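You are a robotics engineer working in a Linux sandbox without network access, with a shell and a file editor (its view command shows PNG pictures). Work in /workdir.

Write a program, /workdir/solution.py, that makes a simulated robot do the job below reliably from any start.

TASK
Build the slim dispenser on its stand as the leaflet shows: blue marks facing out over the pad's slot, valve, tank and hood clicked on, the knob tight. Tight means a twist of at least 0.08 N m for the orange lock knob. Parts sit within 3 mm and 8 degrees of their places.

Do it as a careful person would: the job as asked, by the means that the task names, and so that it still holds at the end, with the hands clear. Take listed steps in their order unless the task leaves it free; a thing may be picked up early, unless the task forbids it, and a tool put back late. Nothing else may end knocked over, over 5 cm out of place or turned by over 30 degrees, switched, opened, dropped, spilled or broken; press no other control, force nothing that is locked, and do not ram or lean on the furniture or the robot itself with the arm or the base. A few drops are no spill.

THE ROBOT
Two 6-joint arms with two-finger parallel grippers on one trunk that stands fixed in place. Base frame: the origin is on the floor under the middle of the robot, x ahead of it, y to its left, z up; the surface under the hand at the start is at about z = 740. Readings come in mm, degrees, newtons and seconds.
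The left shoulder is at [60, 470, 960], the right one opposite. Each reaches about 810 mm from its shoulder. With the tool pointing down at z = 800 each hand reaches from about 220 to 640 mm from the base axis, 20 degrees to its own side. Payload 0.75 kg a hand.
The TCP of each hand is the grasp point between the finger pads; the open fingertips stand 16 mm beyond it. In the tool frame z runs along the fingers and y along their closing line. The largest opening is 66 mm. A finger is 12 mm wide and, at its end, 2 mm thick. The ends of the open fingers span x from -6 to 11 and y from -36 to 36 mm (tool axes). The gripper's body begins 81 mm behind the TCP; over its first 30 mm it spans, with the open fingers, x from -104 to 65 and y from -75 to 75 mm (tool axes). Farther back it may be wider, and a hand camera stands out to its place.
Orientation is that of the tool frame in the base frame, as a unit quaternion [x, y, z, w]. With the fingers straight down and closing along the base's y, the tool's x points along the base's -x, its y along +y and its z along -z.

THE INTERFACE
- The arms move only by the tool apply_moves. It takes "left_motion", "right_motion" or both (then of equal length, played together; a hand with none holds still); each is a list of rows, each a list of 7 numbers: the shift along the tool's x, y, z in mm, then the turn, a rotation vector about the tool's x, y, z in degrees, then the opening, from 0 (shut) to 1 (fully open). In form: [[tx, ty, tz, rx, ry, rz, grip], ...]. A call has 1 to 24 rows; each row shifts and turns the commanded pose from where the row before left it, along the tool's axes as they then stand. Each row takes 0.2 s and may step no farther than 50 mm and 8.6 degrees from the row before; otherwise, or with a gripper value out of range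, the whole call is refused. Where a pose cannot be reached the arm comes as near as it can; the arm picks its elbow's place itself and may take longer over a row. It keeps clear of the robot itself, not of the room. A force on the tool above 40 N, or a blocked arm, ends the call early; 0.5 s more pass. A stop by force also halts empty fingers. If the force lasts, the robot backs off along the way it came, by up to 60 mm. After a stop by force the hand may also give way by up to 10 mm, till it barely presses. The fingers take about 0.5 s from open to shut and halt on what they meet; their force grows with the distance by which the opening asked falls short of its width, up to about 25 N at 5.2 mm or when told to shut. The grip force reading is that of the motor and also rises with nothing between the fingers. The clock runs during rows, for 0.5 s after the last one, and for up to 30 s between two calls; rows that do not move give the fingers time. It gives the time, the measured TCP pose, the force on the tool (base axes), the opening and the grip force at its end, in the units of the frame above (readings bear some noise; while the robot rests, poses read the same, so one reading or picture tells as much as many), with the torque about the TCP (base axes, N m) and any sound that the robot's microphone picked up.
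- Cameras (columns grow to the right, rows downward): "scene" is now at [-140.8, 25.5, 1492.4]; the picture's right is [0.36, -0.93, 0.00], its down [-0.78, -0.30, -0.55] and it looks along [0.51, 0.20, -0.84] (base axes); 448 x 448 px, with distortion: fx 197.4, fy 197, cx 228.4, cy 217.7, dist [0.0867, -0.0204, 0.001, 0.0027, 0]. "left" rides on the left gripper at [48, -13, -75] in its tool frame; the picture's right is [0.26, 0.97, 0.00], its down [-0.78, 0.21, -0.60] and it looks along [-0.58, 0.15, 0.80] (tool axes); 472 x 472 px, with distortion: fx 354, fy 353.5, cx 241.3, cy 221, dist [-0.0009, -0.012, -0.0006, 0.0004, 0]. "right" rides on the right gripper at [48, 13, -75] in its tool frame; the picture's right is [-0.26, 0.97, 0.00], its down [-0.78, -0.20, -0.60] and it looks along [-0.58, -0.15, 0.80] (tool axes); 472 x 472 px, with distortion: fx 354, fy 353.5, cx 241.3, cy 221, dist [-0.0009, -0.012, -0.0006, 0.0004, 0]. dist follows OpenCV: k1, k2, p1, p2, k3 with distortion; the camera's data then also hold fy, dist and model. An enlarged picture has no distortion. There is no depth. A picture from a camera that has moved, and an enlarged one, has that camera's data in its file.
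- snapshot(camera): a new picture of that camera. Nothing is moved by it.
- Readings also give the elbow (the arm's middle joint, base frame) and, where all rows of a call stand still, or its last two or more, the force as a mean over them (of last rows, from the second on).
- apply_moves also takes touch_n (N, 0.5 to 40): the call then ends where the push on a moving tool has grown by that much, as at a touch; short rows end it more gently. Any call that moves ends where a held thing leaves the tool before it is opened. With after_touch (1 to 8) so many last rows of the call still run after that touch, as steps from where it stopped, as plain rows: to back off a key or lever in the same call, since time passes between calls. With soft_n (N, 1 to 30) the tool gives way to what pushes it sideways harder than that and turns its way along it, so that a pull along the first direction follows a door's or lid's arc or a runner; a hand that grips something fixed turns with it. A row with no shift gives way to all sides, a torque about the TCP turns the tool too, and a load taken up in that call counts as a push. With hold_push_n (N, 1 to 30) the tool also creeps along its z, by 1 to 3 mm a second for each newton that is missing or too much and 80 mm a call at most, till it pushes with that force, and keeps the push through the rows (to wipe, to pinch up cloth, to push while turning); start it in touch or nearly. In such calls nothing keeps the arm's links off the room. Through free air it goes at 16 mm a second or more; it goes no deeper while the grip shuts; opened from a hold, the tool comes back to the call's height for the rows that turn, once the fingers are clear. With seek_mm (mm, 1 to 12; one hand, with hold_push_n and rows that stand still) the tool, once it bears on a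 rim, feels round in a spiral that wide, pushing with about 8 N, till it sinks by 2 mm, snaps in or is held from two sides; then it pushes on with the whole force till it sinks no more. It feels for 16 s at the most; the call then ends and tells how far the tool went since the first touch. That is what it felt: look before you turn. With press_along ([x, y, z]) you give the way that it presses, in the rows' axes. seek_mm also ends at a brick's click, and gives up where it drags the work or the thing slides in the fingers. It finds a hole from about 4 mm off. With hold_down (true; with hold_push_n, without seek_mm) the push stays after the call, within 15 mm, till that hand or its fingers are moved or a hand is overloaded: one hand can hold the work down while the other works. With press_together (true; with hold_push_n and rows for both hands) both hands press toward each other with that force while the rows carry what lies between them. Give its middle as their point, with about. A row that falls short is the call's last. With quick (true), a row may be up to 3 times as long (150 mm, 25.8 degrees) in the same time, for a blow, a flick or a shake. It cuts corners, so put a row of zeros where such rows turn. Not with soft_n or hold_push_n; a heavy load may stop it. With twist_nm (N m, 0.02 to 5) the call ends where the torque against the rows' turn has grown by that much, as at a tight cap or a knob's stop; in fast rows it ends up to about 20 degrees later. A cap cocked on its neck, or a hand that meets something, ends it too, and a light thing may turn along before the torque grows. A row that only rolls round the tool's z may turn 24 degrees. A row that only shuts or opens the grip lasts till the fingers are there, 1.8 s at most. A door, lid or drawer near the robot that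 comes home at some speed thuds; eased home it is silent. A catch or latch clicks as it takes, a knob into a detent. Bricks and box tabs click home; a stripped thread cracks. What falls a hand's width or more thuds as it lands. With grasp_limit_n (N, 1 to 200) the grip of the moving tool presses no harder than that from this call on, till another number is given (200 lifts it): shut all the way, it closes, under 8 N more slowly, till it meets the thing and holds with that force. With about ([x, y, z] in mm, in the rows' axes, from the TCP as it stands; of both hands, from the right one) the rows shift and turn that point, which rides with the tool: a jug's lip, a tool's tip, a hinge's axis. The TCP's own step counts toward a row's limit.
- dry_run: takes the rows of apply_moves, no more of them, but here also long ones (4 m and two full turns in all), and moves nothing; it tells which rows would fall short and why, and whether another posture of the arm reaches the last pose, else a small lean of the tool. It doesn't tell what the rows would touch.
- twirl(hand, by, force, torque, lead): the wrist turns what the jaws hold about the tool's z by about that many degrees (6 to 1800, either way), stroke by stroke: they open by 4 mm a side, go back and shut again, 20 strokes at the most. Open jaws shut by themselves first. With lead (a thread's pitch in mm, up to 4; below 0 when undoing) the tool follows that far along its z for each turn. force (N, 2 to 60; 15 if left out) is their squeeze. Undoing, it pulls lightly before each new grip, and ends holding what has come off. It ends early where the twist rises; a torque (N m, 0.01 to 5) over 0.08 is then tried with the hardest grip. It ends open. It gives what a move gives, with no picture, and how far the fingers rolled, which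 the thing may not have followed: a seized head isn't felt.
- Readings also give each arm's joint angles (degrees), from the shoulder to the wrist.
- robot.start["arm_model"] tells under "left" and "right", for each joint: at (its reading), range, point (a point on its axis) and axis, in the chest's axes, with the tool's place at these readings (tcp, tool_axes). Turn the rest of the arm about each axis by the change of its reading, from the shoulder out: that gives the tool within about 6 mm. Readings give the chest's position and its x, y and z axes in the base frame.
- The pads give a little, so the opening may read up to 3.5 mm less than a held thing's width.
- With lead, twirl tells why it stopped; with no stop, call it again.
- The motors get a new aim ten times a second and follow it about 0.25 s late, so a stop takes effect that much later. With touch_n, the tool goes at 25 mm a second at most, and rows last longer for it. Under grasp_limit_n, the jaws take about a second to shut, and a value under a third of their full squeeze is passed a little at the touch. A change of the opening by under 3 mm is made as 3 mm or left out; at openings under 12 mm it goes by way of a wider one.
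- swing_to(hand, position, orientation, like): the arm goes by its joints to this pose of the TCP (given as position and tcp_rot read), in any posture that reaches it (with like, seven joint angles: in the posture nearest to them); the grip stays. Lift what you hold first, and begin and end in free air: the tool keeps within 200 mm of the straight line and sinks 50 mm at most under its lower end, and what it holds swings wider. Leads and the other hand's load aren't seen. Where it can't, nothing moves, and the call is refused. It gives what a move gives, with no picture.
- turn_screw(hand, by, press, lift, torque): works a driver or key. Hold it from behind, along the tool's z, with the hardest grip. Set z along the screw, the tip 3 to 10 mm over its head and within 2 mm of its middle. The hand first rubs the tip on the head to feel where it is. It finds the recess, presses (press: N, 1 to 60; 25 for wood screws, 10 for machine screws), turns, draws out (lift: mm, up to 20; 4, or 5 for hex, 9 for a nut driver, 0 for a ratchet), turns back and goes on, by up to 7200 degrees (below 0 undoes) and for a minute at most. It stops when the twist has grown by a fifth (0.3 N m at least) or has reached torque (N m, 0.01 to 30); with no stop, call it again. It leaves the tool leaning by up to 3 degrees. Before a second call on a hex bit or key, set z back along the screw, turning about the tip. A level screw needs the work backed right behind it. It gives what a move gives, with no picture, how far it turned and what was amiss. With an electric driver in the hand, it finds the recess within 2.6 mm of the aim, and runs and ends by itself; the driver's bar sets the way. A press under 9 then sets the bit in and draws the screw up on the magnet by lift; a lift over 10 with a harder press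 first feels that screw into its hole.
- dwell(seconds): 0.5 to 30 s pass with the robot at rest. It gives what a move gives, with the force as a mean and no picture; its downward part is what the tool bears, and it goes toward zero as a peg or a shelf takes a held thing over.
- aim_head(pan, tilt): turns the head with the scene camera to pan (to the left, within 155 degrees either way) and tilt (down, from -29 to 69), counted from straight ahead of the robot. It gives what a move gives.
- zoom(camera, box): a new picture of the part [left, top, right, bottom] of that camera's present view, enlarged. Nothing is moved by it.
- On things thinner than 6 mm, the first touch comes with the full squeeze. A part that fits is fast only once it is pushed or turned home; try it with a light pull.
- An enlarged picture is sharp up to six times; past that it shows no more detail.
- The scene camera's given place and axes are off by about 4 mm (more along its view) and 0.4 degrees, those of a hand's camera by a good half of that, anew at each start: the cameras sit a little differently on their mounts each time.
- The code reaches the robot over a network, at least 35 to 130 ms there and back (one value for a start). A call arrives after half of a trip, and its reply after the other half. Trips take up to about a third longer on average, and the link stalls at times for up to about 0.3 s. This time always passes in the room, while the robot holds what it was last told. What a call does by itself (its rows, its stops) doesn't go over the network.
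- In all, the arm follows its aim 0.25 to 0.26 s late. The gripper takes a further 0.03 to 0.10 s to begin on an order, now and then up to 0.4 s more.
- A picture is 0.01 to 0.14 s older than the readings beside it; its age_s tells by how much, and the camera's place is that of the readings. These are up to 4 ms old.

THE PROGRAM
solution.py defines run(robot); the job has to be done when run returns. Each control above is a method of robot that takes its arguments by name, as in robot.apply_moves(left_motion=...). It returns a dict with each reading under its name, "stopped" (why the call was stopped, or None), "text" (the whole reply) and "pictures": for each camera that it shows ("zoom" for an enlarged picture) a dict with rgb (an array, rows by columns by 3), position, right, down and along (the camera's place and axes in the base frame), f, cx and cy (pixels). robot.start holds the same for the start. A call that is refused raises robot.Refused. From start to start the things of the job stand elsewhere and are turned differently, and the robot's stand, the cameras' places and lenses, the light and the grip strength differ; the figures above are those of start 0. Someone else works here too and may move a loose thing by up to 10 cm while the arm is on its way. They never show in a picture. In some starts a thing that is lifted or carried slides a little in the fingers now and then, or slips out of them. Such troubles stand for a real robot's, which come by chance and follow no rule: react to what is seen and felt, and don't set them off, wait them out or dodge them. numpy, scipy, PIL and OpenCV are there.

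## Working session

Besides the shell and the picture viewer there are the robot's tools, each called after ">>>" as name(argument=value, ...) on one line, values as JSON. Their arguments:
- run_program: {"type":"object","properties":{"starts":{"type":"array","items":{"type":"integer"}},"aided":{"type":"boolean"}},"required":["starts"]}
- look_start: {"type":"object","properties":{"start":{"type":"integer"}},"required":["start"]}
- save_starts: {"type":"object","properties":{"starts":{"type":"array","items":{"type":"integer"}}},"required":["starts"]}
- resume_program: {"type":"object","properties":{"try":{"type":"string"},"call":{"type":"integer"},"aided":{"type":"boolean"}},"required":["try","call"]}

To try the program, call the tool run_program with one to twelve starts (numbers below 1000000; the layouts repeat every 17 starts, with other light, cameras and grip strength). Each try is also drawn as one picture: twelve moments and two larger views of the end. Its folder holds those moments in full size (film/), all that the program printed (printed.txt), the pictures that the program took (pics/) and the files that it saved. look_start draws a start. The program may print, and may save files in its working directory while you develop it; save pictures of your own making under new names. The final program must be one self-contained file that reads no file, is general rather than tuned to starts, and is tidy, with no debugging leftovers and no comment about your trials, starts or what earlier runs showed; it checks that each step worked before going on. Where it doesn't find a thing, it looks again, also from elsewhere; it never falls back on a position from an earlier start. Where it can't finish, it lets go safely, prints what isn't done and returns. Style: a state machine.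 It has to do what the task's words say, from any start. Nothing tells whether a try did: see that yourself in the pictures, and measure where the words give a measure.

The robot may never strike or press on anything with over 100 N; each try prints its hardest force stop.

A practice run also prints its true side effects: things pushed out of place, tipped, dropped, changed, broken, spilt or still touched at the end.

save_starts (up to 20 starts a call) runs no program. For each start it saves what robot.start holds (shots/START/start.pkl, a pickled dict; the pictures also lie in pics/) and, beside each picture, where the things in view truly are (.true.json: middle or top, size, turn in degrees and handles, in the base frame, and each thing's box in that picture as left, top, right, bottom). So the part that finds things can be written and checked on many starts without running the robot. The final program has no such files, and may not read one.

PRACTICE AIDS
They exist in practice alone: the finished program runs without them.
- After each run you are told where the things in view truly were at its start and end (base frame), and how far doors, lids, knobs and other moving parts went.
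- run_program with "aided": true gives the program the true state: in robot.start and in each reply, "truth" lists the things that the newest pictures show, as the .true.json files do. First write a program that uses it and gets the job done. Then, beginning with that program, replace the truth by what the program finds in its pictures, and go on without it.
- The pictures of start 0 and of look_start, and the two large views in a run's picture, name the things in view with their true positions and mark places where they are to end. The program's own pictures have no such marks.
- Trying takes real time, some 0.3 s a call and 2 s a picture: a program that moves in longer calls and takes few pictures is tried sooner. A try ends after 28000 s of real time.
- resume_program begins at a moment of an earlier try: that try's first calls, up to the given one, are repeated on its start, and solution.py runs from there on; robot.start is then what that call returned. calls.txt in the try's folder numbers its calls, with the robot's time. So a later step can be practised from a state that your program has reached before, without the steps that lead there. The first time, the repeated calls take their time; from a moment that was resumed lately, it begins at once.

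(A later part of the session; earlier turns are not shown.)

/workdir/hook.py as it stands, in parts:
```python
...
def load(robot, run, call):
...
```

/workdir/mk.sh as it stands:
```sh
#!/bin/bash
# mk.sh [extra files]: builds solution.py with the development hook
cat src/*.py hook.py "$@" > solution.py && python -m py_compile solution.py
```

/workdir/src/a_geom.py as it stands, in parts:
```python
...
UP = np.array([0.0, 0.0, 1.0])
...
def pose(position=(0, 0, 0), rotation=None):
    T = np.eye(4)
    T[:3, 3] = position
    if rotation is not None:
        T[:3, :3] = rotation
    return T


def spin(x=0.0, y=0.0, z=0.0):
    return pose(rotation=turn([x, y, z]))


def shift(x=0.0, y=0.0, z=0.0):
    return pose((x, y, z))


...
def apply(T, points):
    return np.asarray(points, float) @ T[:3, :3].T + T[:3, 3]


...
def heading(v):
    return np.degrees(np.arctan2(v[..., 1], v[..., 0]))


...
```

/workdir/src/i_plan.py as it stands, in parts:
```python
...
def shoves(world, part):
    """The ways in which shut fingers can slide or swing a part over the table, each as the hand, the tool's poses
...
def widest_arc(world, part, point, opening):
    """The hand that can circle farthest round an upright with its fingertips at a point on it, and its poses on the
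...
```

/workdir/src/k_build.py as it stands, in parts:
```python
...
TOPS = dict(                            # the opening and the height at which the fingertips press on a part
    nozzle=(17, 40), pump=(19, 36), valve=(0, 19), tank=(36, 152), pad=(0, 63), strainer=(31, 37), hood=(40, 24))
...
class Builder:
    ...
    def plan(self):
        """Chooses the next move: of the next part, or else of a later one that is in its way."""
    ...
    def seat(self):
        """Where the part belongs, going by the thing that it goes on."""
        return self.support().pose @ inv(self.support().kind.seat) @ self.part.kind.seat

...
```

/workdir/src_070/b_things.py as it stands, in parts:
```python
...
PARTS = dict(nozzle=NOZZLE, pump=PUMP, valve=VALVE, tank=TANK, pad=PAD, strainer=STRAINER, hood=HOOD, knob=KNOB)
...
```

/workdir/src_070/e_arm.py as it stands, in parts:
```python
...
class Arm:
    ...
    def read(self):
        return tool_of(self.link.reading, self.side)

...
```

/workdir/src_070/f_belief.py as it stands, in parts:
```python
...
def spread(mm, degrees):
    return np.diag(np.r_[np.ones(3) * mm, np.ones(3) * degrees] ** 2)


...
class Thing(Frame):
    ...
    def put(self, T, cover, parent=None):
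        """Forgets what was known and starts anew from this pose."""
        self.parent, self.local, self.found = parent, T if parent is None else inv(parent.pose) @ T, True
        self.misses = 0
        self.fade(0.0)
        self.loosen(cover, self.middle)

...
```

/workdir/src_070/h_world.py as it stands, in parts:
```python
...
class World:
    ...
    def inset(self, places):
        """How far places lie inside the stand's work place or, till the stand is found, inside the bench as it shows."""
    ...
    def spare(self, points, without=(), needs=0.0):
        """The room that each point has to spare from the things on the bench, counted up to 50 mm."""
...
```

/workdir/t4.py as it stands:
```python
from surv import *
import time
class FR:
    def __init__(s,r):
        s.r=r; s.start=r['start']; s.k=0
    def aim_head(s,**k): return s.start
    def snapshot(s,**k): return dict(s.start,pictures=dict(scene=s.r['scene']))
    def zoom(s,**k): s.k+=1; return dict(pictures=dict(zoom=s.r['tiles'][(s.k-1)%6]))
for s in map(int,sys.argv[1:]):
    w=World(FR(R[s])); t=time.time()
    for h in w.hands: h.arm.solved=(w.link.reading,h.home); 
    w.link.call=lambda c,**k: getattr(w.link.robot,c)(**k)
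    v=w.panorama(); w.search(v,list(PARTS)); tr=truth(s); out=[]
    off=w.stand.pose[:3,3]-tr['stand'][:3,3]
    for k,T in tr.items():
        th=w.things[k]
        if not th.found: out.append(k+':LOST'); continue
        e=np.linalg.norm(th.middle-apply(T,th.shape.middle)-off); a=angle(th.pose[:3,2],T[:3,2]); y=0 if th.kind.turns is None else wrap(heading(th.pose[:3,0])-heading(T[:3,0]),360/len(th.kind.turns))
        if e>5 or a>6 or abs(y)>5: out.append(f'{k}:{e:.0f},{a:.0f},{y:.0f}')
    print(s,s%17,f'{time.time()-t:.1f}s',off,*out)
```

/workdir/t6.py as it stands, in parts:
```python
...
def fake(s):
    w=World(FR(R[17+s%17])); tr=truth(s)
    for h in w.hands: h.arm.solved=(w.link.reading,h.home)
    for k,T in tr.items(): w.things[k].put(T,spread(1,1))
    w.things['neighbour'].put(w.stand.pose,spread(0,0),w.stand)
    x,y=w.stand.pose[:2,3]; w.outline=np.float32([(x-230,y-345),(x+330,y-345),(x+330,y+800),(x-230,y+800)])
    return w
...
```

```bash
cd /workdir && sed -n '/^class Arm/,$p' src/e_arm.py
```

```text
class Arm:
    """Moves one arm in terms of its readings. Each joint trails its aim by a steady sag and by the slack of its
    friction, on the side that it last came from; both are learnt as it goes, while the tool touches nothing."""

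    def __init__(self, link, side):
        self.link, self.side = link, side
        self.chain = Chain(link.robot.start['arm_model'][side], chest_of(link.robot.start))
        self.aim, self.solved = self.read, (None, None)
        self.sag, self.scale, self.ways = np.zeros(6), np.ones(6), np.zeros(6)
        self.cover = np.diag(np.r_[np.full(6, 0.4), np.full(6, 0.2)] ** 2)
        self.grip, self.touching = min(self.width / WIDEST, 1.0), False

    def reading(self, name):
        return np.array(self.link.reading[self.side + '_' + name], float)

    @property
    def read(self):
        return tool_of(self.link.reading, self.side)

    @property
    def width(self):
        return float(self.reading('grip_width'))

    @property
    def force(self):
        return self.reading('wrist_force')

    @property
    def q(self):
        if self.solved[0] is not self.link.reading:
            q = self.chain.solve(self.read)
            self.solved = self.link.reading, self.reading('joint angles')[TURNING] if np.isnan(q).any() else q
        return self.solved[1]

    def friction(self, q):
        """Degrees by which each moving joint usually trails its aim; the shoulder's share grows with its load."""
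        wrist = apply(self.chain.tool(q), self.chain.wrist) - self.chain.shoulder
        return np.array([0.26, 0.1 + 0.0015 * np.hypot(wrist[0], wrist[1]), 0.42, 0.15, 0.1, 0.15])

    def lead(self, q, ways):
        return self.sag + self.scale * self.friction(q) * ways

    def aim_for(self, q, lead):
        return nudged(self.chain.tool(q), self.chain.jacobian(q) @ lead)

    def learn(self, moved):
        J = self.chain.jacobian(self.q)
        slopes = np.c_[J, J * self.friction(self.q) * self.ways]
        self.cover += np.diag(np.r_[np.full(6, min(0.035 + 0.012 * moved, 0.4)), np.full(6, 0.01)] ** 2)
        gain = self.cover @ slopes.T @ np.linalg.inv(slopes @ self.cover @ slopes.T + JITTER)
        step = gain @ (twist_between(self.read, self.aim) - J @ self.lead(self.q, self.ways))
        self.sag, self.scale = self.sag + step[:6], np.clip(self.scale + step[6:], 0.5, 1.8)
        self.cover -= gain @ slopes @ self.cover

    def send(self, aims, **options):
        """Plays the poses as rows. Returns why the robot ended early, or None."""
        poses = []
        for T in aims:
            poses += line(poses[-1] if poses else self.aim, T, 49.0, 8.5)
        for first in range(0, len(poses), 24):
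            rows = []
            for T in poses[first:first + 24]:
                step = inv(self.aim) @ T
                rows.append([*map(float, step[:3, 3]), *map(float, turn_of(step)), float(self.grip)])
                self.aim = T
            reply = self.link.call('apply_moves', **{self.side + '_motion': rows}, **options)
            trouble = reply['stopped'] or next((l for l in reply['text'].split('\n') if 'out of reach' in l), None)
            if trouble:
                self.aim, self.sag, self.ways = self.read, np.zeros(6), np.zeros(6)
                self.cover[:6, :6] += np.eye(6) * 0.5 ** 2
                return trouble
        return None

    def follow(self, postures, **options):
        """Takes the joints through the postures."""
        start = last = self.q
        aims = []
        for q in postures:
            self.ways = np.where(np.abs(q - last) > 0.005, np.sign(q - last), self.ways)
            aims.append(self.aim_for(q, self.lead(q, self.ways)))
            last = q
        trouble = self.send(aims, **options)
        if not trouble and not self.touching:
            self.learn(np.abs(self.q - start)[:3].sum() + 0.2 * np.abs(self.q - start)[3:].sum())
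        return trouble

    def creep(self, point, step, mm):
        """Moves a point of the tool by a small step. The aim is only shifted, as that is far more exact than turning
        it; the shift is the one that works out best once each joint has taken up its slack."""
        J, band = self.chain.jacobian(self.q), self.scale * self.friction(self.q)
        effect = (lever(self.read[:3, :3] @ point) @ J)[:3] * np.array([[1], [1], [0.4]])
        doubt = (0.12 * band) ** 2 * (effect ** 2).sum(0)
        grid = np.array(list(product(np.linspace(-1, 1, 13), repeat=3)))
        best = step
        for reach in (24, 8, 2.5, 0.8, 0.2):
            shifts = best + reach * grid
            taut = self.ways + shifts @ np.linalg.inv(J)[:, :3].T / band
            ways = np.clip(taut, -1, 1)
            miss = ((taut - ways) * band) @ effect.T - step * (1, 1, 0.4)
            chosen = np.argmin((miss ** 2).sum(1) + (ways - self.ways) ** 2 @ doubt + 1e-3 * (shifts ** 2).sum(1))
            best = shifts[chosen]
        self.ways = ways[chosen]
        rows = int(np.linalg.norm(step) / mm) + 1
        return self.send([pose(best * (i + 1) / rows) @ self.aim for i in range(rows)])

    def push(self, force, shifted, rows=4):
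        """Builds up a force (N, base frame) so far from where the tool is, by giving each joint the deflection that it takes."""
        torque = np.degrees(self.chain.jacobian(self.q)[:3].T @ force) / 1000
        self.ways, self.touching = np.clip(torque / (0.3 * STIFFNESS * self.friction(self.q)), -1, 1), True
        aim = pose(shifted) @ self.aim_for(self.q, self.lead(self.q, self.ways) + torque / STIFFNESS)
        return self.send([blend(self.aim, aim, (i + 1) / rows) for i in range(rows)])

    def sweep(self, q_from, q_to, mm=35.0):
        """Postures along the straight way in joint space, a row apart."""
        probe = [self.chain.tool(q_from + s * (q_to - q_from)) for s in np.linspace(0, 1, 9)]
        steps = np.array([gap(a, b) for a, b in zip(probe, probe[1:])]).max(0) * 8
        n = int(max(1, np.ceil(steps[0] / mm), np.ceil(steps[1] / 7.0)))
        return list(np.linspace(q_from, q_to, n + 1)[1:])

    def set_opening(self, mm, **options):
        self.grip = float(np.clip(mm / WIDEST, 0, 1))
        return self.send([self.aim], **options)
```

```bash
cd /workdir; cat t6.py; cat t60.py; python - <<'E'
import json,glob
for s in range(17):
    d={}
    for f in glob.glob(f'shots/{s}/pics/*.true.json'):
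        t=json.load(open(f)); t=t.get('things',t) if isinstance(t,dict) else t
        for x in t: d[x['name']]=x
    print(s,' '.join(f"{k.split()[-1][:4]}{[int(v) for v in x.get('centre',x.get('top'))[:2]]}" for k,x in sorted(d.items()) if any(w in k for w in 'nozzle pad strainer body hood knob leaflet'.split())).replace(', ',','))
E
```

```text
exec(open('t4.py').read().split('for s in map')[0])
def fake(s):
    w=World(FR(R[17+s%17])); tr=truth(s)
    for h in w.hands: h.arm.solved=(w.link.reading,h.home)
    for k,T in tr.items(): w.things[k].put(T,spread(1,1))
    w.things['neighbour'].put(w.stand.pose,spread(0,0),w.stand)
    x,y=w.stand.pose[:2,3]; w.outline=np.float32([(x-230,y-345),(x+330,y-345),(x+330,y+800),(x-230,y+800)])
    return w
def wl(T): return round(angle(T[:3,2],-UP)*(1 if T[2,0]<.01 else -1))
def show(pl,m):
    if m is None: return 'NONE'
    c,st=pl.solved()
    return f'{c:.1f} '+str([(pl.rows[b[1]]@shift(z=20)-pl.world.stand.pose)[:2,3].round().astype(int).tolist() for b in st[1:-1:2]])+'+'.join(f"{'lr'[a[0]]}{pl.grips[a[2]].width:.0f}({wl(pl.rows[a[1]]@pl.grips[a[2]].pose)},{wl(pl.rows[b[1]]@pl.grips[a[2]].pose)})" for a,b in zip(st[::2],st[1::2]))
if __name__=='__main__':
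  print({k:len(grips(k)) for k in PARTS})
  for s in map(int,sys.argv[1:]) if sys.argv[1:] else range(17):
    w=fake(s); t=time.time(); out=[]
    for k in PARTS:
        p=w.things[k]; pl=Planner(w,p); m=pl.first_move()
        if m is None or m.cost>3 or k=='tank': out.append(k[:4]+' '+show(pl,m))
        p.put(w.stand.pose@p.kind.seat,spread(1,1))
    print(s,f'{time.time()-t:.0f}s',*out,sep=' | ',flush=True)
import sys
args=sys.argv[1:]; sys.argv=sys.argv[:1]
exec(open('t6.py').read().split("if __name__")[0])
name=args[0]; rests=[int(c) for c in args[1]]; N=int(args[2])
for s in map(int,args[3:]):
    w=fake(s); t=time.time(); rng=np.random.default_rng(s)
    for k in PARTS:
        p=w.things[k]; T0=p.pose
        if k==name:
            for r in rests:
                n=0
                for _ in range(200):
                    a=rng.random(); at=a*T0[:3,3]+(1-a)*w.stand.pose[:3,3]+rng.normal(size=3)*45
                    T=shift(at[0],at[1],740)@spin(z=rng.random()*360)@p.kind.rests[r]
                    pts=apply(T,p.kind.surface)
                    if w.spare(pts,[p]).min()<3 or w.inset(pts).min()<0 or at[0]<240: continue
                    p.put(T,spread(1,1)); t=time.time()
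                    pl=Planner(w,p); c,st=pl.best()
                    if not st:
                        m=best_shove(w,p,0); res='X' if not m else 'S' if np.isfinite(m.cost) else 's'; res+=f' open {np.isfinite(pl.prices[:,pl.places==0]).sum()} checked {len(pl.checked)}'
                    else: res=str(len(st)//2)
                    if not st or len(args)<5: print(s,'rest',r,(p.middle-w.stand.pose[:3,3])[:2].round(),round(heading(T[:3,2])),'spare',w.spare(pts,[p]).min().round(),res,f'{time.time()-t:.0f}s',flush=True)
                    else: print(res,end=' ')
                    n+=1
                    if n==N: break
        p.put(w.stand.pose@p.kind.seat,spread(1,1))
0 body[354,383] pad[435,-55] knob[500,157] hood[439,263] nozz[514,60] stra[294,137]
1 leaf[695,61] body[422,249] pad[535,-155] knob[393,126] hood[537,294] nozz[345,-232] stra[549,-77]
2 leaf[695,39] body[491,191] pad[485,-105] knob[370,107] hood[577,357] nozz[371,28] stra[548,-35]
3 leaf[703,81] body[376,305] pad[535,-155] knob[357,119] hood[507,302] nozz[583,-214] stra[414,-81]
4 leaf[639,90] body[340,264] pad[435,-55] knob[465,206] hood[306,119] nozz[330,-211] stra[293,27]
5 leaf[700,9] body[387,56] pad[535,-155] knob[513,101] hood[405,367] nozz[510,-241] stra[701,289]
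6 leaf[639,90] body[282,368] pad[435,-55] knob[321,37] hood[336,216] nozz[253,210] stra[500,15]
7 leaf[657,170] body[367,116] pad[485,-5] knob[290,260] hood[349,324] nozz[455,-85] stra[508,449]
8 leaf[628,104] body[292,76] pad[435,-55] knob[400,227] hood[461,192] nozz[282,-152] stra[302,195]
9 leaf[654,-47] body[320,21] pad[485,-105] knob[347,181] hood[427,175] nozz[439,-43] stra[313,-133]
10 leaf[621,-13] body[429,86] pad[435,-155] knob[320,105] hood[327,317] nozz[342,-18] stra[303,-2]
11 body[341,50] pad[485,-205] knob[477,91] hood[573,224] nozz[545,-143] stra[405,-155]
12 leaf[695,79] body[467,187] pad[485,-55] knob[448,282] hood[325,230] nozz[385,29] stra[293,82]
13 body[509,171] pad[485,-205] knob[496,45] hood[324,209] nozz[401,98] stra[327,112]
14 leaf[689,40] body[501,142] pad[485,-105] knob[480,260] hood[426,355] nozz[383,85] stra[376,188]
15 leaf[668,-1] body[332,41] pad[485,-105] knob[453,245] hood[663,275] nozz[420,-96] stra[370,196]
16 leaf[659,33] body[341,92] pad[485,-105] knob[448,133] hood[587,337] nozz[315,-231] stra[386,269]
```

```bash
cd /workdir && cat > t75.py <<'E'
import sys
args=sys.argv[1:]; sys.argv=sys.argv[:1]
exec(open('t6.py').read().split("if __name__")[0])
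BOX=dict(tank=(-150,40,50,315),knob=(-180,80,-55,220),hood=(-145,195,30,380),nozzle=(-175,95,-300,160),strainer=(-180,180,-175,310))
for seed in range(int(args[0]),int(args[1])):
    rng=np.random.default_rng(seed); w=fake(2); t=time.time()
    at=np.array([(420,470,520)[seed%3],(-60,-10,40,90,140)[seed//3%5],740.]); d=at-w.stand.pose[:3,3]
    Ts={k:pose(d)@th.pose for k,th in w.things.items()}
    for k,th in w.things.items():
        if th.found: th.put(Ts[k],spread(1,1))
    for k in BOX: w.things[k].found=False
    for k,(x0,x1,y0,y1) in BOX.items():
        p=w.things[k]
        while True:
            xy=at[:2]+(rng.uniform(x0,x1),rng.uniform(y0,y1))
            rest=p.kind.rests[0] if k!='tank' else p.kind.rests[rng.integers(p.kind.usual)]
            T=shift(*xy,740)@spin(z=rng.random()*360)@rest; pts=apply(T,p.kind.surface)
            if xy[0]>255 and w.spare(pts,[p]).min()>18 and w.inset(pts).min()>5: break
        p.put(T,spread(1,1))
    b=object.__new__(Builder); b.world=w; b.link=w.link; b.todo=list(PARTS); b.setbacks=b.presses=0; out=[]
    while b.todo:
        name=b.todo[0]; p=w.things[name]; seq=''
        for i in range(7):
            try: b.plan()
            except Setback as e: seq+='X'; break
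            m=b.move
            if len(m.path):
                ends=[(h,path,end) for h,path,end in shoves(w,p) if h is m.hand and len(path)==len(m.path) and np.allclose(path[0],p.pose@m.path[0])]
                p.put(ends[0][2],spread(1,1)); seq+='s'; b.setbacks+=1; continue
            m.part.put(w.stand.pose@m.goal,spread(1,1)); seq+=m.hand.side[0] if m.part is p else f'({m.part.name})'
            if m.seats: break
        else: seq+='X'
        if 'X' in seq: seq+=str((p.middle).round().astype(int).tolist())+str(round(heading(p.pose[:3,2])))
        p.put(w.seat(p),spread(1,1))
        try:
            o,h=TOPS.get(name,(42,6)); arc=widest_arc(w,p,apply(p.pose,UP*h),o)[1]
            if name=='knob': seq+=f' arc{len(arc)}'
        except Setback: seq+=' NOTOP'
        if len(seq)>1 or name=='tank': out.append(name[:4]+' '+seq)
        b.todo.pop(0); b.setbacks=0
    print(seed,at[:2],f'{time.time()-t:.0f}s',*out,sep=' | ',flush=True)
E
timeout 200 python t75.py 0 2; ./mk.sh; nohup python t75.py 2 60 > mc1.txt 2>&1 &
```

```text
0 | [420. -60.] | 8s | tank l | knob l arc33
1 | [470. -60.] | 6s | tank l | knob r arc27
```

>>> run_program(starts=[129,130,131,132,133,134,135,143,142,140,136,137], aided=true)

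```text
start 129: the program ran to its end; ended at 1166 s after 876 calls; force stops 0; side effects: none; picture: runs/072_start129/film.png
truly, at the start (base frame, mm): white nozzle middle [342.0, -18.0, 749.0], turned -72.0 degrees; blue pump middle [325.0, -200.0, 784.0], turned -90.0 degrees; grey push pad middle [435.0, -155.0, 775.0], turned -90.0 degrees; yellow strainer middle [303.0, -1.0, 758.0], turned -166.0 degrees; red valve middle [325.0, -250.0, 776.0], turned -90.0 degrees; dispenser tank body middle [429.0, 86.0, 768.0], turned 3.0 degrees; tank hood middle [327.0, 317.0, 757.0], turned -164.0 degrees; orange lock knob middle [320.0, 105.0, 747.0], turned 150.0 degrees; dispenser leaflet middle [621.0, -13.0, 873.0], turned -90.0 degrees
truly, at the end (base frame, mm): white nozzle middle [420.0, -9.0, 782.0], turned 98.0 degrees; grey push pad middle [378.0, -10.0, 807.0], turned -90.0 degrees; yellow strainer middle [420.0, -9.0, 919.0], turned 97.0 degrees; dispenser tank body middle [420.0, -10.0, 852.0], turned -90.0 degrees; tank hood middle [420.0, -10.0, 935.0], turned -90.0 degrees; orange lock knob middle [420.0, -10.0, 950.0], turned -91.0 degrees; chrome push cap middle [440.0, 640.0, 861.0], turned -90.0 degrees; blue cartridge middle [400.0, 470.0, 772.0], turned -90.0 degrees; push tap leaflet middle [638.0, 640.0, 873.0], turned -90.0 degrees
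truly, parts that move: light switch rocker turns from -7 (shut) to 7 (open) degrees: 7 at the start, 7 to 7 on the way, 7 at the end
The dispenser is built.
catches 3 twists [0.11, 0.08, 0.14, 0.17] strokes 22 4
SETBACKS | slid tank 0.53>0.63 3mm | align:the cameras disagree about the pad

start 130: the program ran to its end; ended at 1079 s after 805 calls; force stops 0; side effects: none; picture: runs/072_start130/film.png
truly, at the start (base frame, mm): white nozzle middle [545.0, -143.0, 760.0], turned 88.0 degrees; blue pump middle [375.0, -250.0, 784.0], turned -90.0 degrees; grey push pad middle [485.0, -205.0, 775.0], turned -90.0 degrees; yellow strainer middle [405.0, -155.0, 758.0], turned -65.0 degrees; red valve middle [375.0, -300.0, 776.0], turned -90.0 degrees; dispenser tank body middle [341.0, 50.0, 768.0], turned -78.0 degrees; tank hood middle [573.0, 224.0, 757.0], turned 52.0 degrees; orange lock knob middle [477.0, 91.0, 747.0], turned -106.0 degrees; blue cartridge middle [450.0, 420.0, 772.0], turned -90.0 degrees; dispenser leaflet middle [689.0, -60.0, 873.0], turned -90.0 degrees
truly, at the end (base frame, mm): grey push pad middle [429.0, -60.0, 807.0], turned -90.0 degrees; dispenser tank body middle [470.0, -60.0, 852.0], turned -91.0 degrees; tank hood middle [470.0, -60.0, 935.0], turned 89.0 degrees; orange lock knob middle [470.0, -60.0, 950.0], turned -70.0 degrees; chrome push cap middle [490.0, 590.0, 861.0], turned -90.0 degrees; blue cartridge middle [450.0, 420.0, 772.0], turned -90.0 degrees
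truly, parts that move: light switch rocker turns from -7 (shut) to 7 (open) degrees: 7 at the start, 7 to 7 on the way, 7 at the end
The dispenser is built.
catches 3 twists [0.12, 0.12, 0.13, 0.16, 0.19] strokes 22 5

start 131: the program ran to its end; ended at 1389 s after 962 calls; force stops 0; side effects: none; picture: runs/072_start131/film.png
truly, at the start (base frame, mm): white nozzle middle [385.0, 29.0, 760.0], turned -54.0 degrees; blue pump middle [375.0, -100.0, 784.0], turned -90.0 degrees; grey push pad middle [485.0, -55.0, 775.0], turned -90.0 degrees; yellow strainer middle [293.0, 82.0, 758.0], turned -106.0 degrees; red valve middle [375.0, -150.0, 776.0], turned -90.0 degrees; dispenser tank body middle [467.0, 187.0, 768.0], turned 12.0 degrees; tank hood middle [325.0, 230.0, 757.0], turned -51.0 degrees; orange lock knob middle [448.0, 282.0, 747.0], turned -150.0 degrees
truly, at the end (base frame, mm): white nozzle middle [470.0, 90.0, 782.0], turned -69.0 degrees; blue pump middle [470.0, 90.0, 812.0], turned -54.0 degrees; grey push pad middle [429.0, 90.0, 807.0], turned -90.0 degrees; yellow strainer middle [470.0, 91.0, 919.0], turned -151.0 degrees; dispenser tank body middle [470.0, 90.0, 852.0], turned -91.0 degrees; tank hood middle [470.0, 90.0, 935.0], turned -91.0 degrees; orange lock knob middle [470.0, 90.0, 950.0], turned -116.0 degrees; blue cartridge middle [450.0, 570.0, 772.0], turned -90.0 degrees; chrome push cap middle [490.0, 740.0, 861.0], turned -90.0 degrees
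truly, parts that move: light switch rocker turns from -7 (shut) to 7 (open) degrees: 7 at the start, 7 to 7 on the way, 7 at the end
The dispenser is built.
catches 3 twists [0.11, 0.08, 0.17, 0.18] strokes 19 4
SETBACKS | lift:the tank slipped | carry:the tank slipped | lift:the tank does not show in the fingers | lift:the tank does not show in the fingers | approach:the tank is not where it was | slid tank 0.41>0.67 3mm | verify:the knob does not go home

start 132: the program ran to its end; ended at 1144 s after 889 calls; force stops 0; side effects: none; picture: runs/072_start132/film.png
truly, at the start (base frame, mm): white nozzle middle [401.0, 98.0, 760.0], turned 37.0 degrees; blue pump middle [375.0, -250.0, 784.0], turned -90.0 degrees; grey push pad middle [485.0, -205.0, 775.0], turned -90.0 degrees; yellow strainer middle [327.0, 112.0, 758.0], turned 143.0 degrees; red valve middle [375.0, -300.0, 776.0], turned -90.0 degrees; dispenser tank body middle [509.0, 171.0, 768.0], turned -54.0 degrees; tank hood middle [324.0, 209.0, 757.0], turned 133.0 degrees; orange lock knob middle [496.0, 45.0, 747.0], turned 81.0 degrees; dispenser leaflet middle [689.0, -60.0, 873.0], turned -90.0 degrees
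truly, at the end (base frame, mm): white nozzle middle [470.0, -60.0, 782.0], turned -97.0 degrees; grey push pad middle [427.0, -60.0, 808.0], turned -90.0 degrees; yellow strainer middle [470.0, -60.0, 919.0], turned -166.0 degrees; dispenser tank body middle [470.0, -60.0, 852.0], turned -90.0 degrees; tank hood middle [470.0, -60.0, 935.0], turned 90.0 degrees; orange lock knob middle [470.0, -60.0, 950.0], turned 114.0 degrees; chrome push cap middle [490.0, 590.0, 861.0], turned -90.0 degrees; blue cartridge middle [450.0, 420.0, 772.0], turned -90.0 degrees
truly, parts that move: light switch rocker turns from -7 (shut) to 7 (open) degrees: 7 at the start, 7 to 7 on the way, 7 at the end
The dispenser is built.
catches 3 twists [0.14, 0.18] strokes 21 2
SETBACKS | approach:the nozzle is not where it was | carry:the tank does not show in the fingers | lift:the tank slipped

start 133: the program ran to its end; ended at 1308 s after 959 calls; force stops 0; side effects: none; picture: runs/072_start133/film.png
truly, at the start (base frame, mm): white nozzle middle [383.0, 85.0, 760.0], turned -67.0 degrees; blue pump middle [375.0, -150.0, 784.0], turned -90.0 degrees; grey push pad middle [485.0, -105.0, 775.0], turned -90.0 degrees; yellow strainer middle [376.0, 188.0, 758.0], turned 66.0 degrees; red valve middle [375.0, -200.0, 776.0], turned -90.0 degrees; dispenser tank body middle [501.0, 142.0, 768.0], turned 159.0 degrees; tank hood middle [426.0, 355.0, 757.0], turned 118.0 degrees; orange lock knob middle [480.0, 260.0, 747.0], turned 73.0 degrees; blue cartridge middle [450.0, 520.0, 772.0], turned -90.0 degrees; dispenser leaflet middle [689.0, 40.0, 873.0], turned -90.0 degrees
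truly, at the end (base frame, mm): white nozzle middle [471.0, 40.0, 782.0], turned 41.0 degrees; grey push pad middle [429.0, 40.0, 807.0], turned -90.0 degrees; yellow strainer middle [470.0, 40.0, 919.0], turned 32.0 degrees; dispenser tank body middle [470.0, 40.0, 852.0], turned -91.0 degrees; tank hood middle [470.0, 40.0, 935.0], turned 89.0 degrees; orange lock knob middle [470.0, 40.0, 950.0], turned 173.0 degrees; blue cartridge middle [450.0, 520.0, 772.0], turned -90.0 degrees; chrome push cap middle [490.0, 690.0, 861.0], turned -90.0 degrees
truly, parts that move: light switch rocker turns from -7 (shut) to 7 (open) degrees: 7 at the start, 7 to 7 on the way, 7 at the end
The dispenser is built.
catches 3 twists [0.12, 0.1, 0.15, 0.17] strokes 23 4
SETBACKS | carry:the pad slipped | slid hood 0.41>0.63 3mm

start 134: the program ran to its end; ended at 1133 s after 845 calls; force stops 0; side effects: none; picture: runs/072_start134/film.png
truly, at the start (base frame, mm): white nozzle middle [420.0, -96.0, 760.0], turned 105.0 degrees; blue pump middle [375.0, -150.0, 784.0], turned -90.0 degrees; grey push pad middle [485.0, -105.0, 775.0], turned -90.0 degrees; yellow strainer middle [370.0, 196.0, 758.0], turned -91.0 degrees; red valve middle [375.0, -200.0, 776.0], turned -90.0 degrees; dispenser tank body middle [332.0, 41.0, 768.0], turned 60.0 degrees; tank hood middle [663.0, 275.0, 757.0], turned 18.0 degrees; orange lock knob middle [453.0, 245.0, 747.0], turned -69.0 degrees; dispenser leaflet middle [668.0, -1.0, 873.0], turned -86.0 degrees
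truly, at the end (base frame, mm): white nozzle middle [470.0, 40.0, 782.0], turned -157.0 degrees; grey push pad middle [429.0, 40.0, 807.0], turned -90.0 degrees; yellow strainer middle [470.0, 40.0, 919.0], turned 179.0 degrees; dispenser tank body middle [470.0, 40.0, 852.0], turned -91.0 degrees; tank hood middle [470.0, 40.0, 935.0], turned 89.0 degrees; orange lock knob middle [470.0, 40.0, 950.0], turned 15.0 degrees; blue cartridge middle [450.0, 520.0, 772.0], turned -90.0 degrees; chrome push cap middle [490.0, 690.0, 861.0], turned -90.0 degrees
truly, parts that move: light switch rocker turns from -7 (shut) to 7 (open) degrees: 7 at the start, 7 to 7 on the way, 7 at the end
The dispenser is built.
catches 3 twists [0.14, 0.12, 0.16, 0.18] strokes 21 4

start 135: the program ran to its end; ended at 1185 s after 1030 calls; force stops 0; side effects: none; picture: runs/072_start135/film.png
truly, at the start (base frame, mm): white nozzle middle [315.0, -231.0, 760.0], turned -178.0 degrees; blue pump middle [375.0, -150.0, 784.0], turned -90.0 degrees; grey push pad middle [485.0, -105.0, 775.0], turned -90.0 degrees; yellow strainer middle [386.0, 269.0, 758.0], turned 108.0 degrees; red valve middle [375.0, -200.0, 776.0], turned -90.0 degrees; dispenser tank body middle [341.0, 92.0, 768.0], turned -71.0 degrees; tank hood middle [587.0, 337.0, 757.0], turned 4.0 degrees; orange lock knob middle [448.0, 133.0, 747.0], turned 141.0 degrees; dispenser leaflet middle [659.0, 33.0, 873.0], turned -98.0 degrees
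truly, at the end (base frame, mm): grey push pad middle [429.0, 40.0, 807.0], turned -89.0 degrees; yellow strainer middle [470.0, 40.0, 919.0], turned 15.0 degrees; dispenser tank body middle [470.0, 40.0, 852.0], turned -91.0 degrees; tank hood middle [470.0, 40.0, 935.0], turned 89.0 degrees; orange lock knob middle [470.0, 40.0, 950.0], turned -156.0 degrees; blue cartridge middle [450.0, 520.0, 772.0], turned -90.0 degrees; chrome push cap middle [490.0, 690.0, 861.0], turned -90.0 degrees
truly, parts that move: light switch rocker turns from -7 (shut) to 7 (open) degrees: 7 at the start, 7 to 7 on the way, 7 at the end
The dispenser is built.
catches 3 twists [0.13, 0.12, 0.13, 0.14, 0.16] strokes 21 5
SETBACKS | insert:the hood does not go in

start 143: the program ran to its end; ended at 1019 s after 751 calls; force stops 0; side effects: none; picture: runs/072_start143/film.png
truly, at the start (base frame, mm): white nozzle middle [455.0, -85.0, 760.0], turned 122.0 degrees; blue pump middle [375.0, -50.0, 784.0], turned -90.0 degrees; grey push pad middle [485.0, -5.0, 775.0], turned -90.0 degrees; yellow strainer middle [508.0, 449.0, 758.0], turned -174.0 degrees; red valve middle [375.0, -100.0, 776.0], turned -90.0 degrees; dispenser tank body middle [367.0, 116.0, 768.0], turned -81.0 degrees; tank hood middle [349.0, 324.0, 757.0], turned -92.0 degrees; orange lock knob middle [290.0, 260.0, 747.0], turned -54.0 degrees; dispenser leaflet middle [657.0, 170.0, 873.0], turned -92.0 degrees
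truly, at the end (base frame, mm): grey push pad middle [427.0, 140.0, 808.0], turned -90.0 degrees; dispenser tank body middle [470.0, 140.0, 852.0], turned -91.0 degrees; tank hood middle [470.0, 140.0, 935.0], turned 89.0 degrees; orange lock knob middle [470.0, 140.0, 950.0], turned 101.0 degrees; blue cartridge middle [450.0, 620.0, 772.0], turned -90.0 degrees; chrome push cap middle [490.0, 790.0, 861.0], turned -90.0 degrees
truly, parts that move: light switch rocker turns from -7 (shut) to 7 (open) degrees: 7 at the start, 7 to 7 on the way, 7 at the end
The dispenser is built.
catches 3 twists [0.09, 0.05, 0.13, 0.12, 0.16, 0.17] strokes 16 6

start 142: the program ran to its end; ended at 1088 s after 829 calls; force stops 0; side effects: none; picture: runs/072_start142/film.png
truly, at the start (base frame, mm): white nozzle middle [253.0, 210.0, 760.0], turned -94.0 degrees; blue pump middle [325.0, -100.0, 784.0], turned -90.0 degrees; grey push pad middle [435.0, -55.0, 775.0], turned -90.0 degrees; yellow strainer middle [500.0, 15.0, 758.0], turned 102.0 degrees; red valve middle [325.0, -150.0, 776.0], turned -90.0 degrees; dispenser tank body middle [282.0, 368.0, 768.0], turned 73.0 degrees; tank hood middle [336.0, 216.0, 757.0], turned -122.0 degrees; orange lock knob middle [321.0, 37.0, 747.0], turned -151.0 degrees; dispenser leaflet middle [639.0, 90.0, 873.0], turned -90.0 degrees; blue cartridge middle [400.0, 570.0, 772.0], turned -90.0 degrees
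truly, at the end (base frame, mm): grey push pad middle [379.0, 90.0, 807.0], turned -90.0 degrees; yellow strainer middle [420.0, 91.0, 919.0], turned 107.0 degrees; dispenser tank body middle [420.0, 90.0, 852.0], turned -91.0 degrees; tank hood middle [420.0, 90.0, 935.0], turned 89.0 degrees; orange lock knob middle [420.0, 90.0, 950.0], turned 94.0 degrees; blue cartridge middle [400.0, 570.0, 772.0], turned -90.0 degrees; chrome push cap middle [440.0, 740.0, 861.0], turned -90.0 degrees
truly, parts that move: light switch rocker turns from -7 (shut) to 7 (open) degrees: 7 at the start, 7 to 7 on the way, 7 at the end
The dispenser is built.
catches 3 twists [0.12, 0.13, 0.19, 0.19] strokes 16 4

start 140: the program ran to its end; ended at 1359 s after 911 calls; force stops 0; side effects: none; picture: runs/072_start140/film.png
truly, at the start (base frame, mm): white nozzle middle [330.0, -211.0, 760.0], turned 49.0 degrees; blue pump middle [325.0, -100.0, 784.0], turned -90.0 degrees; grey push pad middle [435.0, -55.0, 775.0], turned -90.0 degrees; yellow strainer middle [293.0, 27.0, 758.0], turned -18.0 degrees; red valve middle [325.0, -150.0, 776.0], turned -90.0 degrees; dispenser tank body middle [340.0, 264.0, 768.0], turned 67.0 degrees; tank hood middle [306.0, 119.0, 757.0], turned 44.0 degrees; orange lock knob middle [465.0, 206.0, 747.0], turned -160.0 degrees; dispenser leaflet middle [639.0, 90.0, 873.0], turned -90.0 degrees
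truly, at the end (base frame, mm): grey push pad middle [379.0, 90.0, 807.0], turned -89.0 degrees; yellow strainer middle [420.0, 90.0, 919.0], turned -142.0 degrees; dispenser tank body middle [420.0, 90.0, 852.0], turned -91.0 degrees; tank hood middle [420.0, 90.0, 935.0], turned 89.0 degrees; orange lock knob middle [420.0, 90.0, 950.0], turned -113.0 degrees; blue cartridge middle [400.0, 570.0, 772.0], turned -90.0 degrees; chrome push cap middle [440.0, 740.0, 861.0], turned -90.0 degrees
truly, parts that move: light switch rocker turns from -7 (shut) to 7 (open) degrees: 7 at the start, 7 to 7 on the way, 7 at the end
The dispenser is built.
catches 3 twists [0.12, 0.12, 0.12, 0.13, 0.17, 0.2] strokes 16 6
SETBACKS | carry:the tank slipped | carry:the tank faces the wrong way | lift:the tank does not show in the fingers | lift:the tank does not show in the fingers | carry:the tank slipped | slid hood 0.71>0.83 1mm

start 136: the program ran to its end; ended at 1386 s after 1023 calls; force stops 0; side effects: none; picture: runs/072_start136/film.png
truly, at the start (base frame, mm): white nozzle middle [514.0, 60.0, 760.0], turned 84.0 degrees; blue pump middle [325.0, -100.0, 784.0], turned -90.0 degrees; grey push pad middle [435.0, -55.0, 775.0], turned -90.0 degrees; yellow strainer middle [294.0, 137.0, 758.0], turned -11.0 degrees; red valve middle [325.0, -150.0, 776.0], turned -90.0 degrees; dispenser tank body middle [354.0, 383.0, 768.0], turned -151.0 degrees; tank hood middle [439.0, 263.0, 757.0], turned 47.0 degrees; orange lock knob middle [500.0, 157.0, 747.0], turned 177.0 degrees; dispenser leaflet middle [639.0, 90.0, 873.0], turned -90.0 degrees
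truly, at the end (base frame, mm): grey push pad middle [379.0, 90.0, 807.0], turned -90.0 degrees; dispenser tank body middle [420.0, 90.0, 852.0], turned -91.0 degrees; tank hood middle [420.0, 90.0, 935.0], turned 89.0 degrees; orange lock knob middle [420.0, 90.0, 950.0], turned -180.0 degrees; blue cartridge middle [400.0, 570.0, 772.0], turned -90.0 degrees; chrome push cap middle [440.0, 740.0, 861.0], turned -90.0 degrees
truly, parts that move: light switch rocker turns from -7 (shut) to 7 (open) degrees: 7 at the start, 7 to 7 on the way, 7 at the end
Not fitted: knob; the knob does not go home.
catches 3 twists [0.09, 0.05, 0.18, 0.14] strokes 17 4
SETBACKS | carry:the tank faces the wrong way | verify:the knob does not go home | verify:the knob does not go home | verify:the knob does not go home | verify:the knob does not go home | verify:the knob does not go home | verify:the knob does not go home | verify:the knob does not go home | verify:the knob does not go home | verify:the knob does not go home | verify:the knob does not go home

start 137: the program ran to its end; ended at 1078 s after 826 calls; force stops 0; side effects: none; picture: runs/072_start137/film.png
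truly, at the start (base frame, mm): white nozzle middle [345.0, -232.0, 760.0], turned 177.0 degrees; blue pump middle [425.0, -200.0, 784.0], turned -90.0 degrees; grey push pad middle [535.0, -155.0, 775.0], turned -90.0 degrees; yellow strainer middle [549.0, -77.0, 758.0], turned -44.0 degrees; red valve middle [425.0, -250.0, 776.0], turned -90.0 degrees; dispenser tank body middle [422.0, 249.0, 768.0], turned 97.0 degrees; tank hood middle [537.0, 294.0, 757.0], turned 67.0 degrees; orange lock knob middle [393.0, 126.0, 747.0], turned -116.0 degrees; dispenser leaflet middle [695.0, 61.0, 873.0], turned -88.0 degrees
truly, at the end (base frame, mm): grey push pad middle [478.0, -10.0, 808.0], turned -90.0 degrees; dispenser tank body middle [520.0, -10.0, 852.0], turned -90.0 degrees; tank hood middle [520.0, -10.0, 935.0], turned 89.0 degrees; orange lock knob middle [520.0, -10.0, 950.0], turned -75.0 degrees; chrome push cap middle [540.0, 640.0, 861.0], turned -90.0 degrees; blue cartridge middle [500.0, 470.0, 772.0], turned -90.0 degrees
truly, parts that move: light switch rocker turns from -7 (shut) to 7 (open) degrees: 7 at the start, 7 to 7 on the way, 7 at the end
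The dispenser is built.
catches 3 twists [0.09, 0.13, 0.14, 0.19, 0.18] strokes 26 5
```

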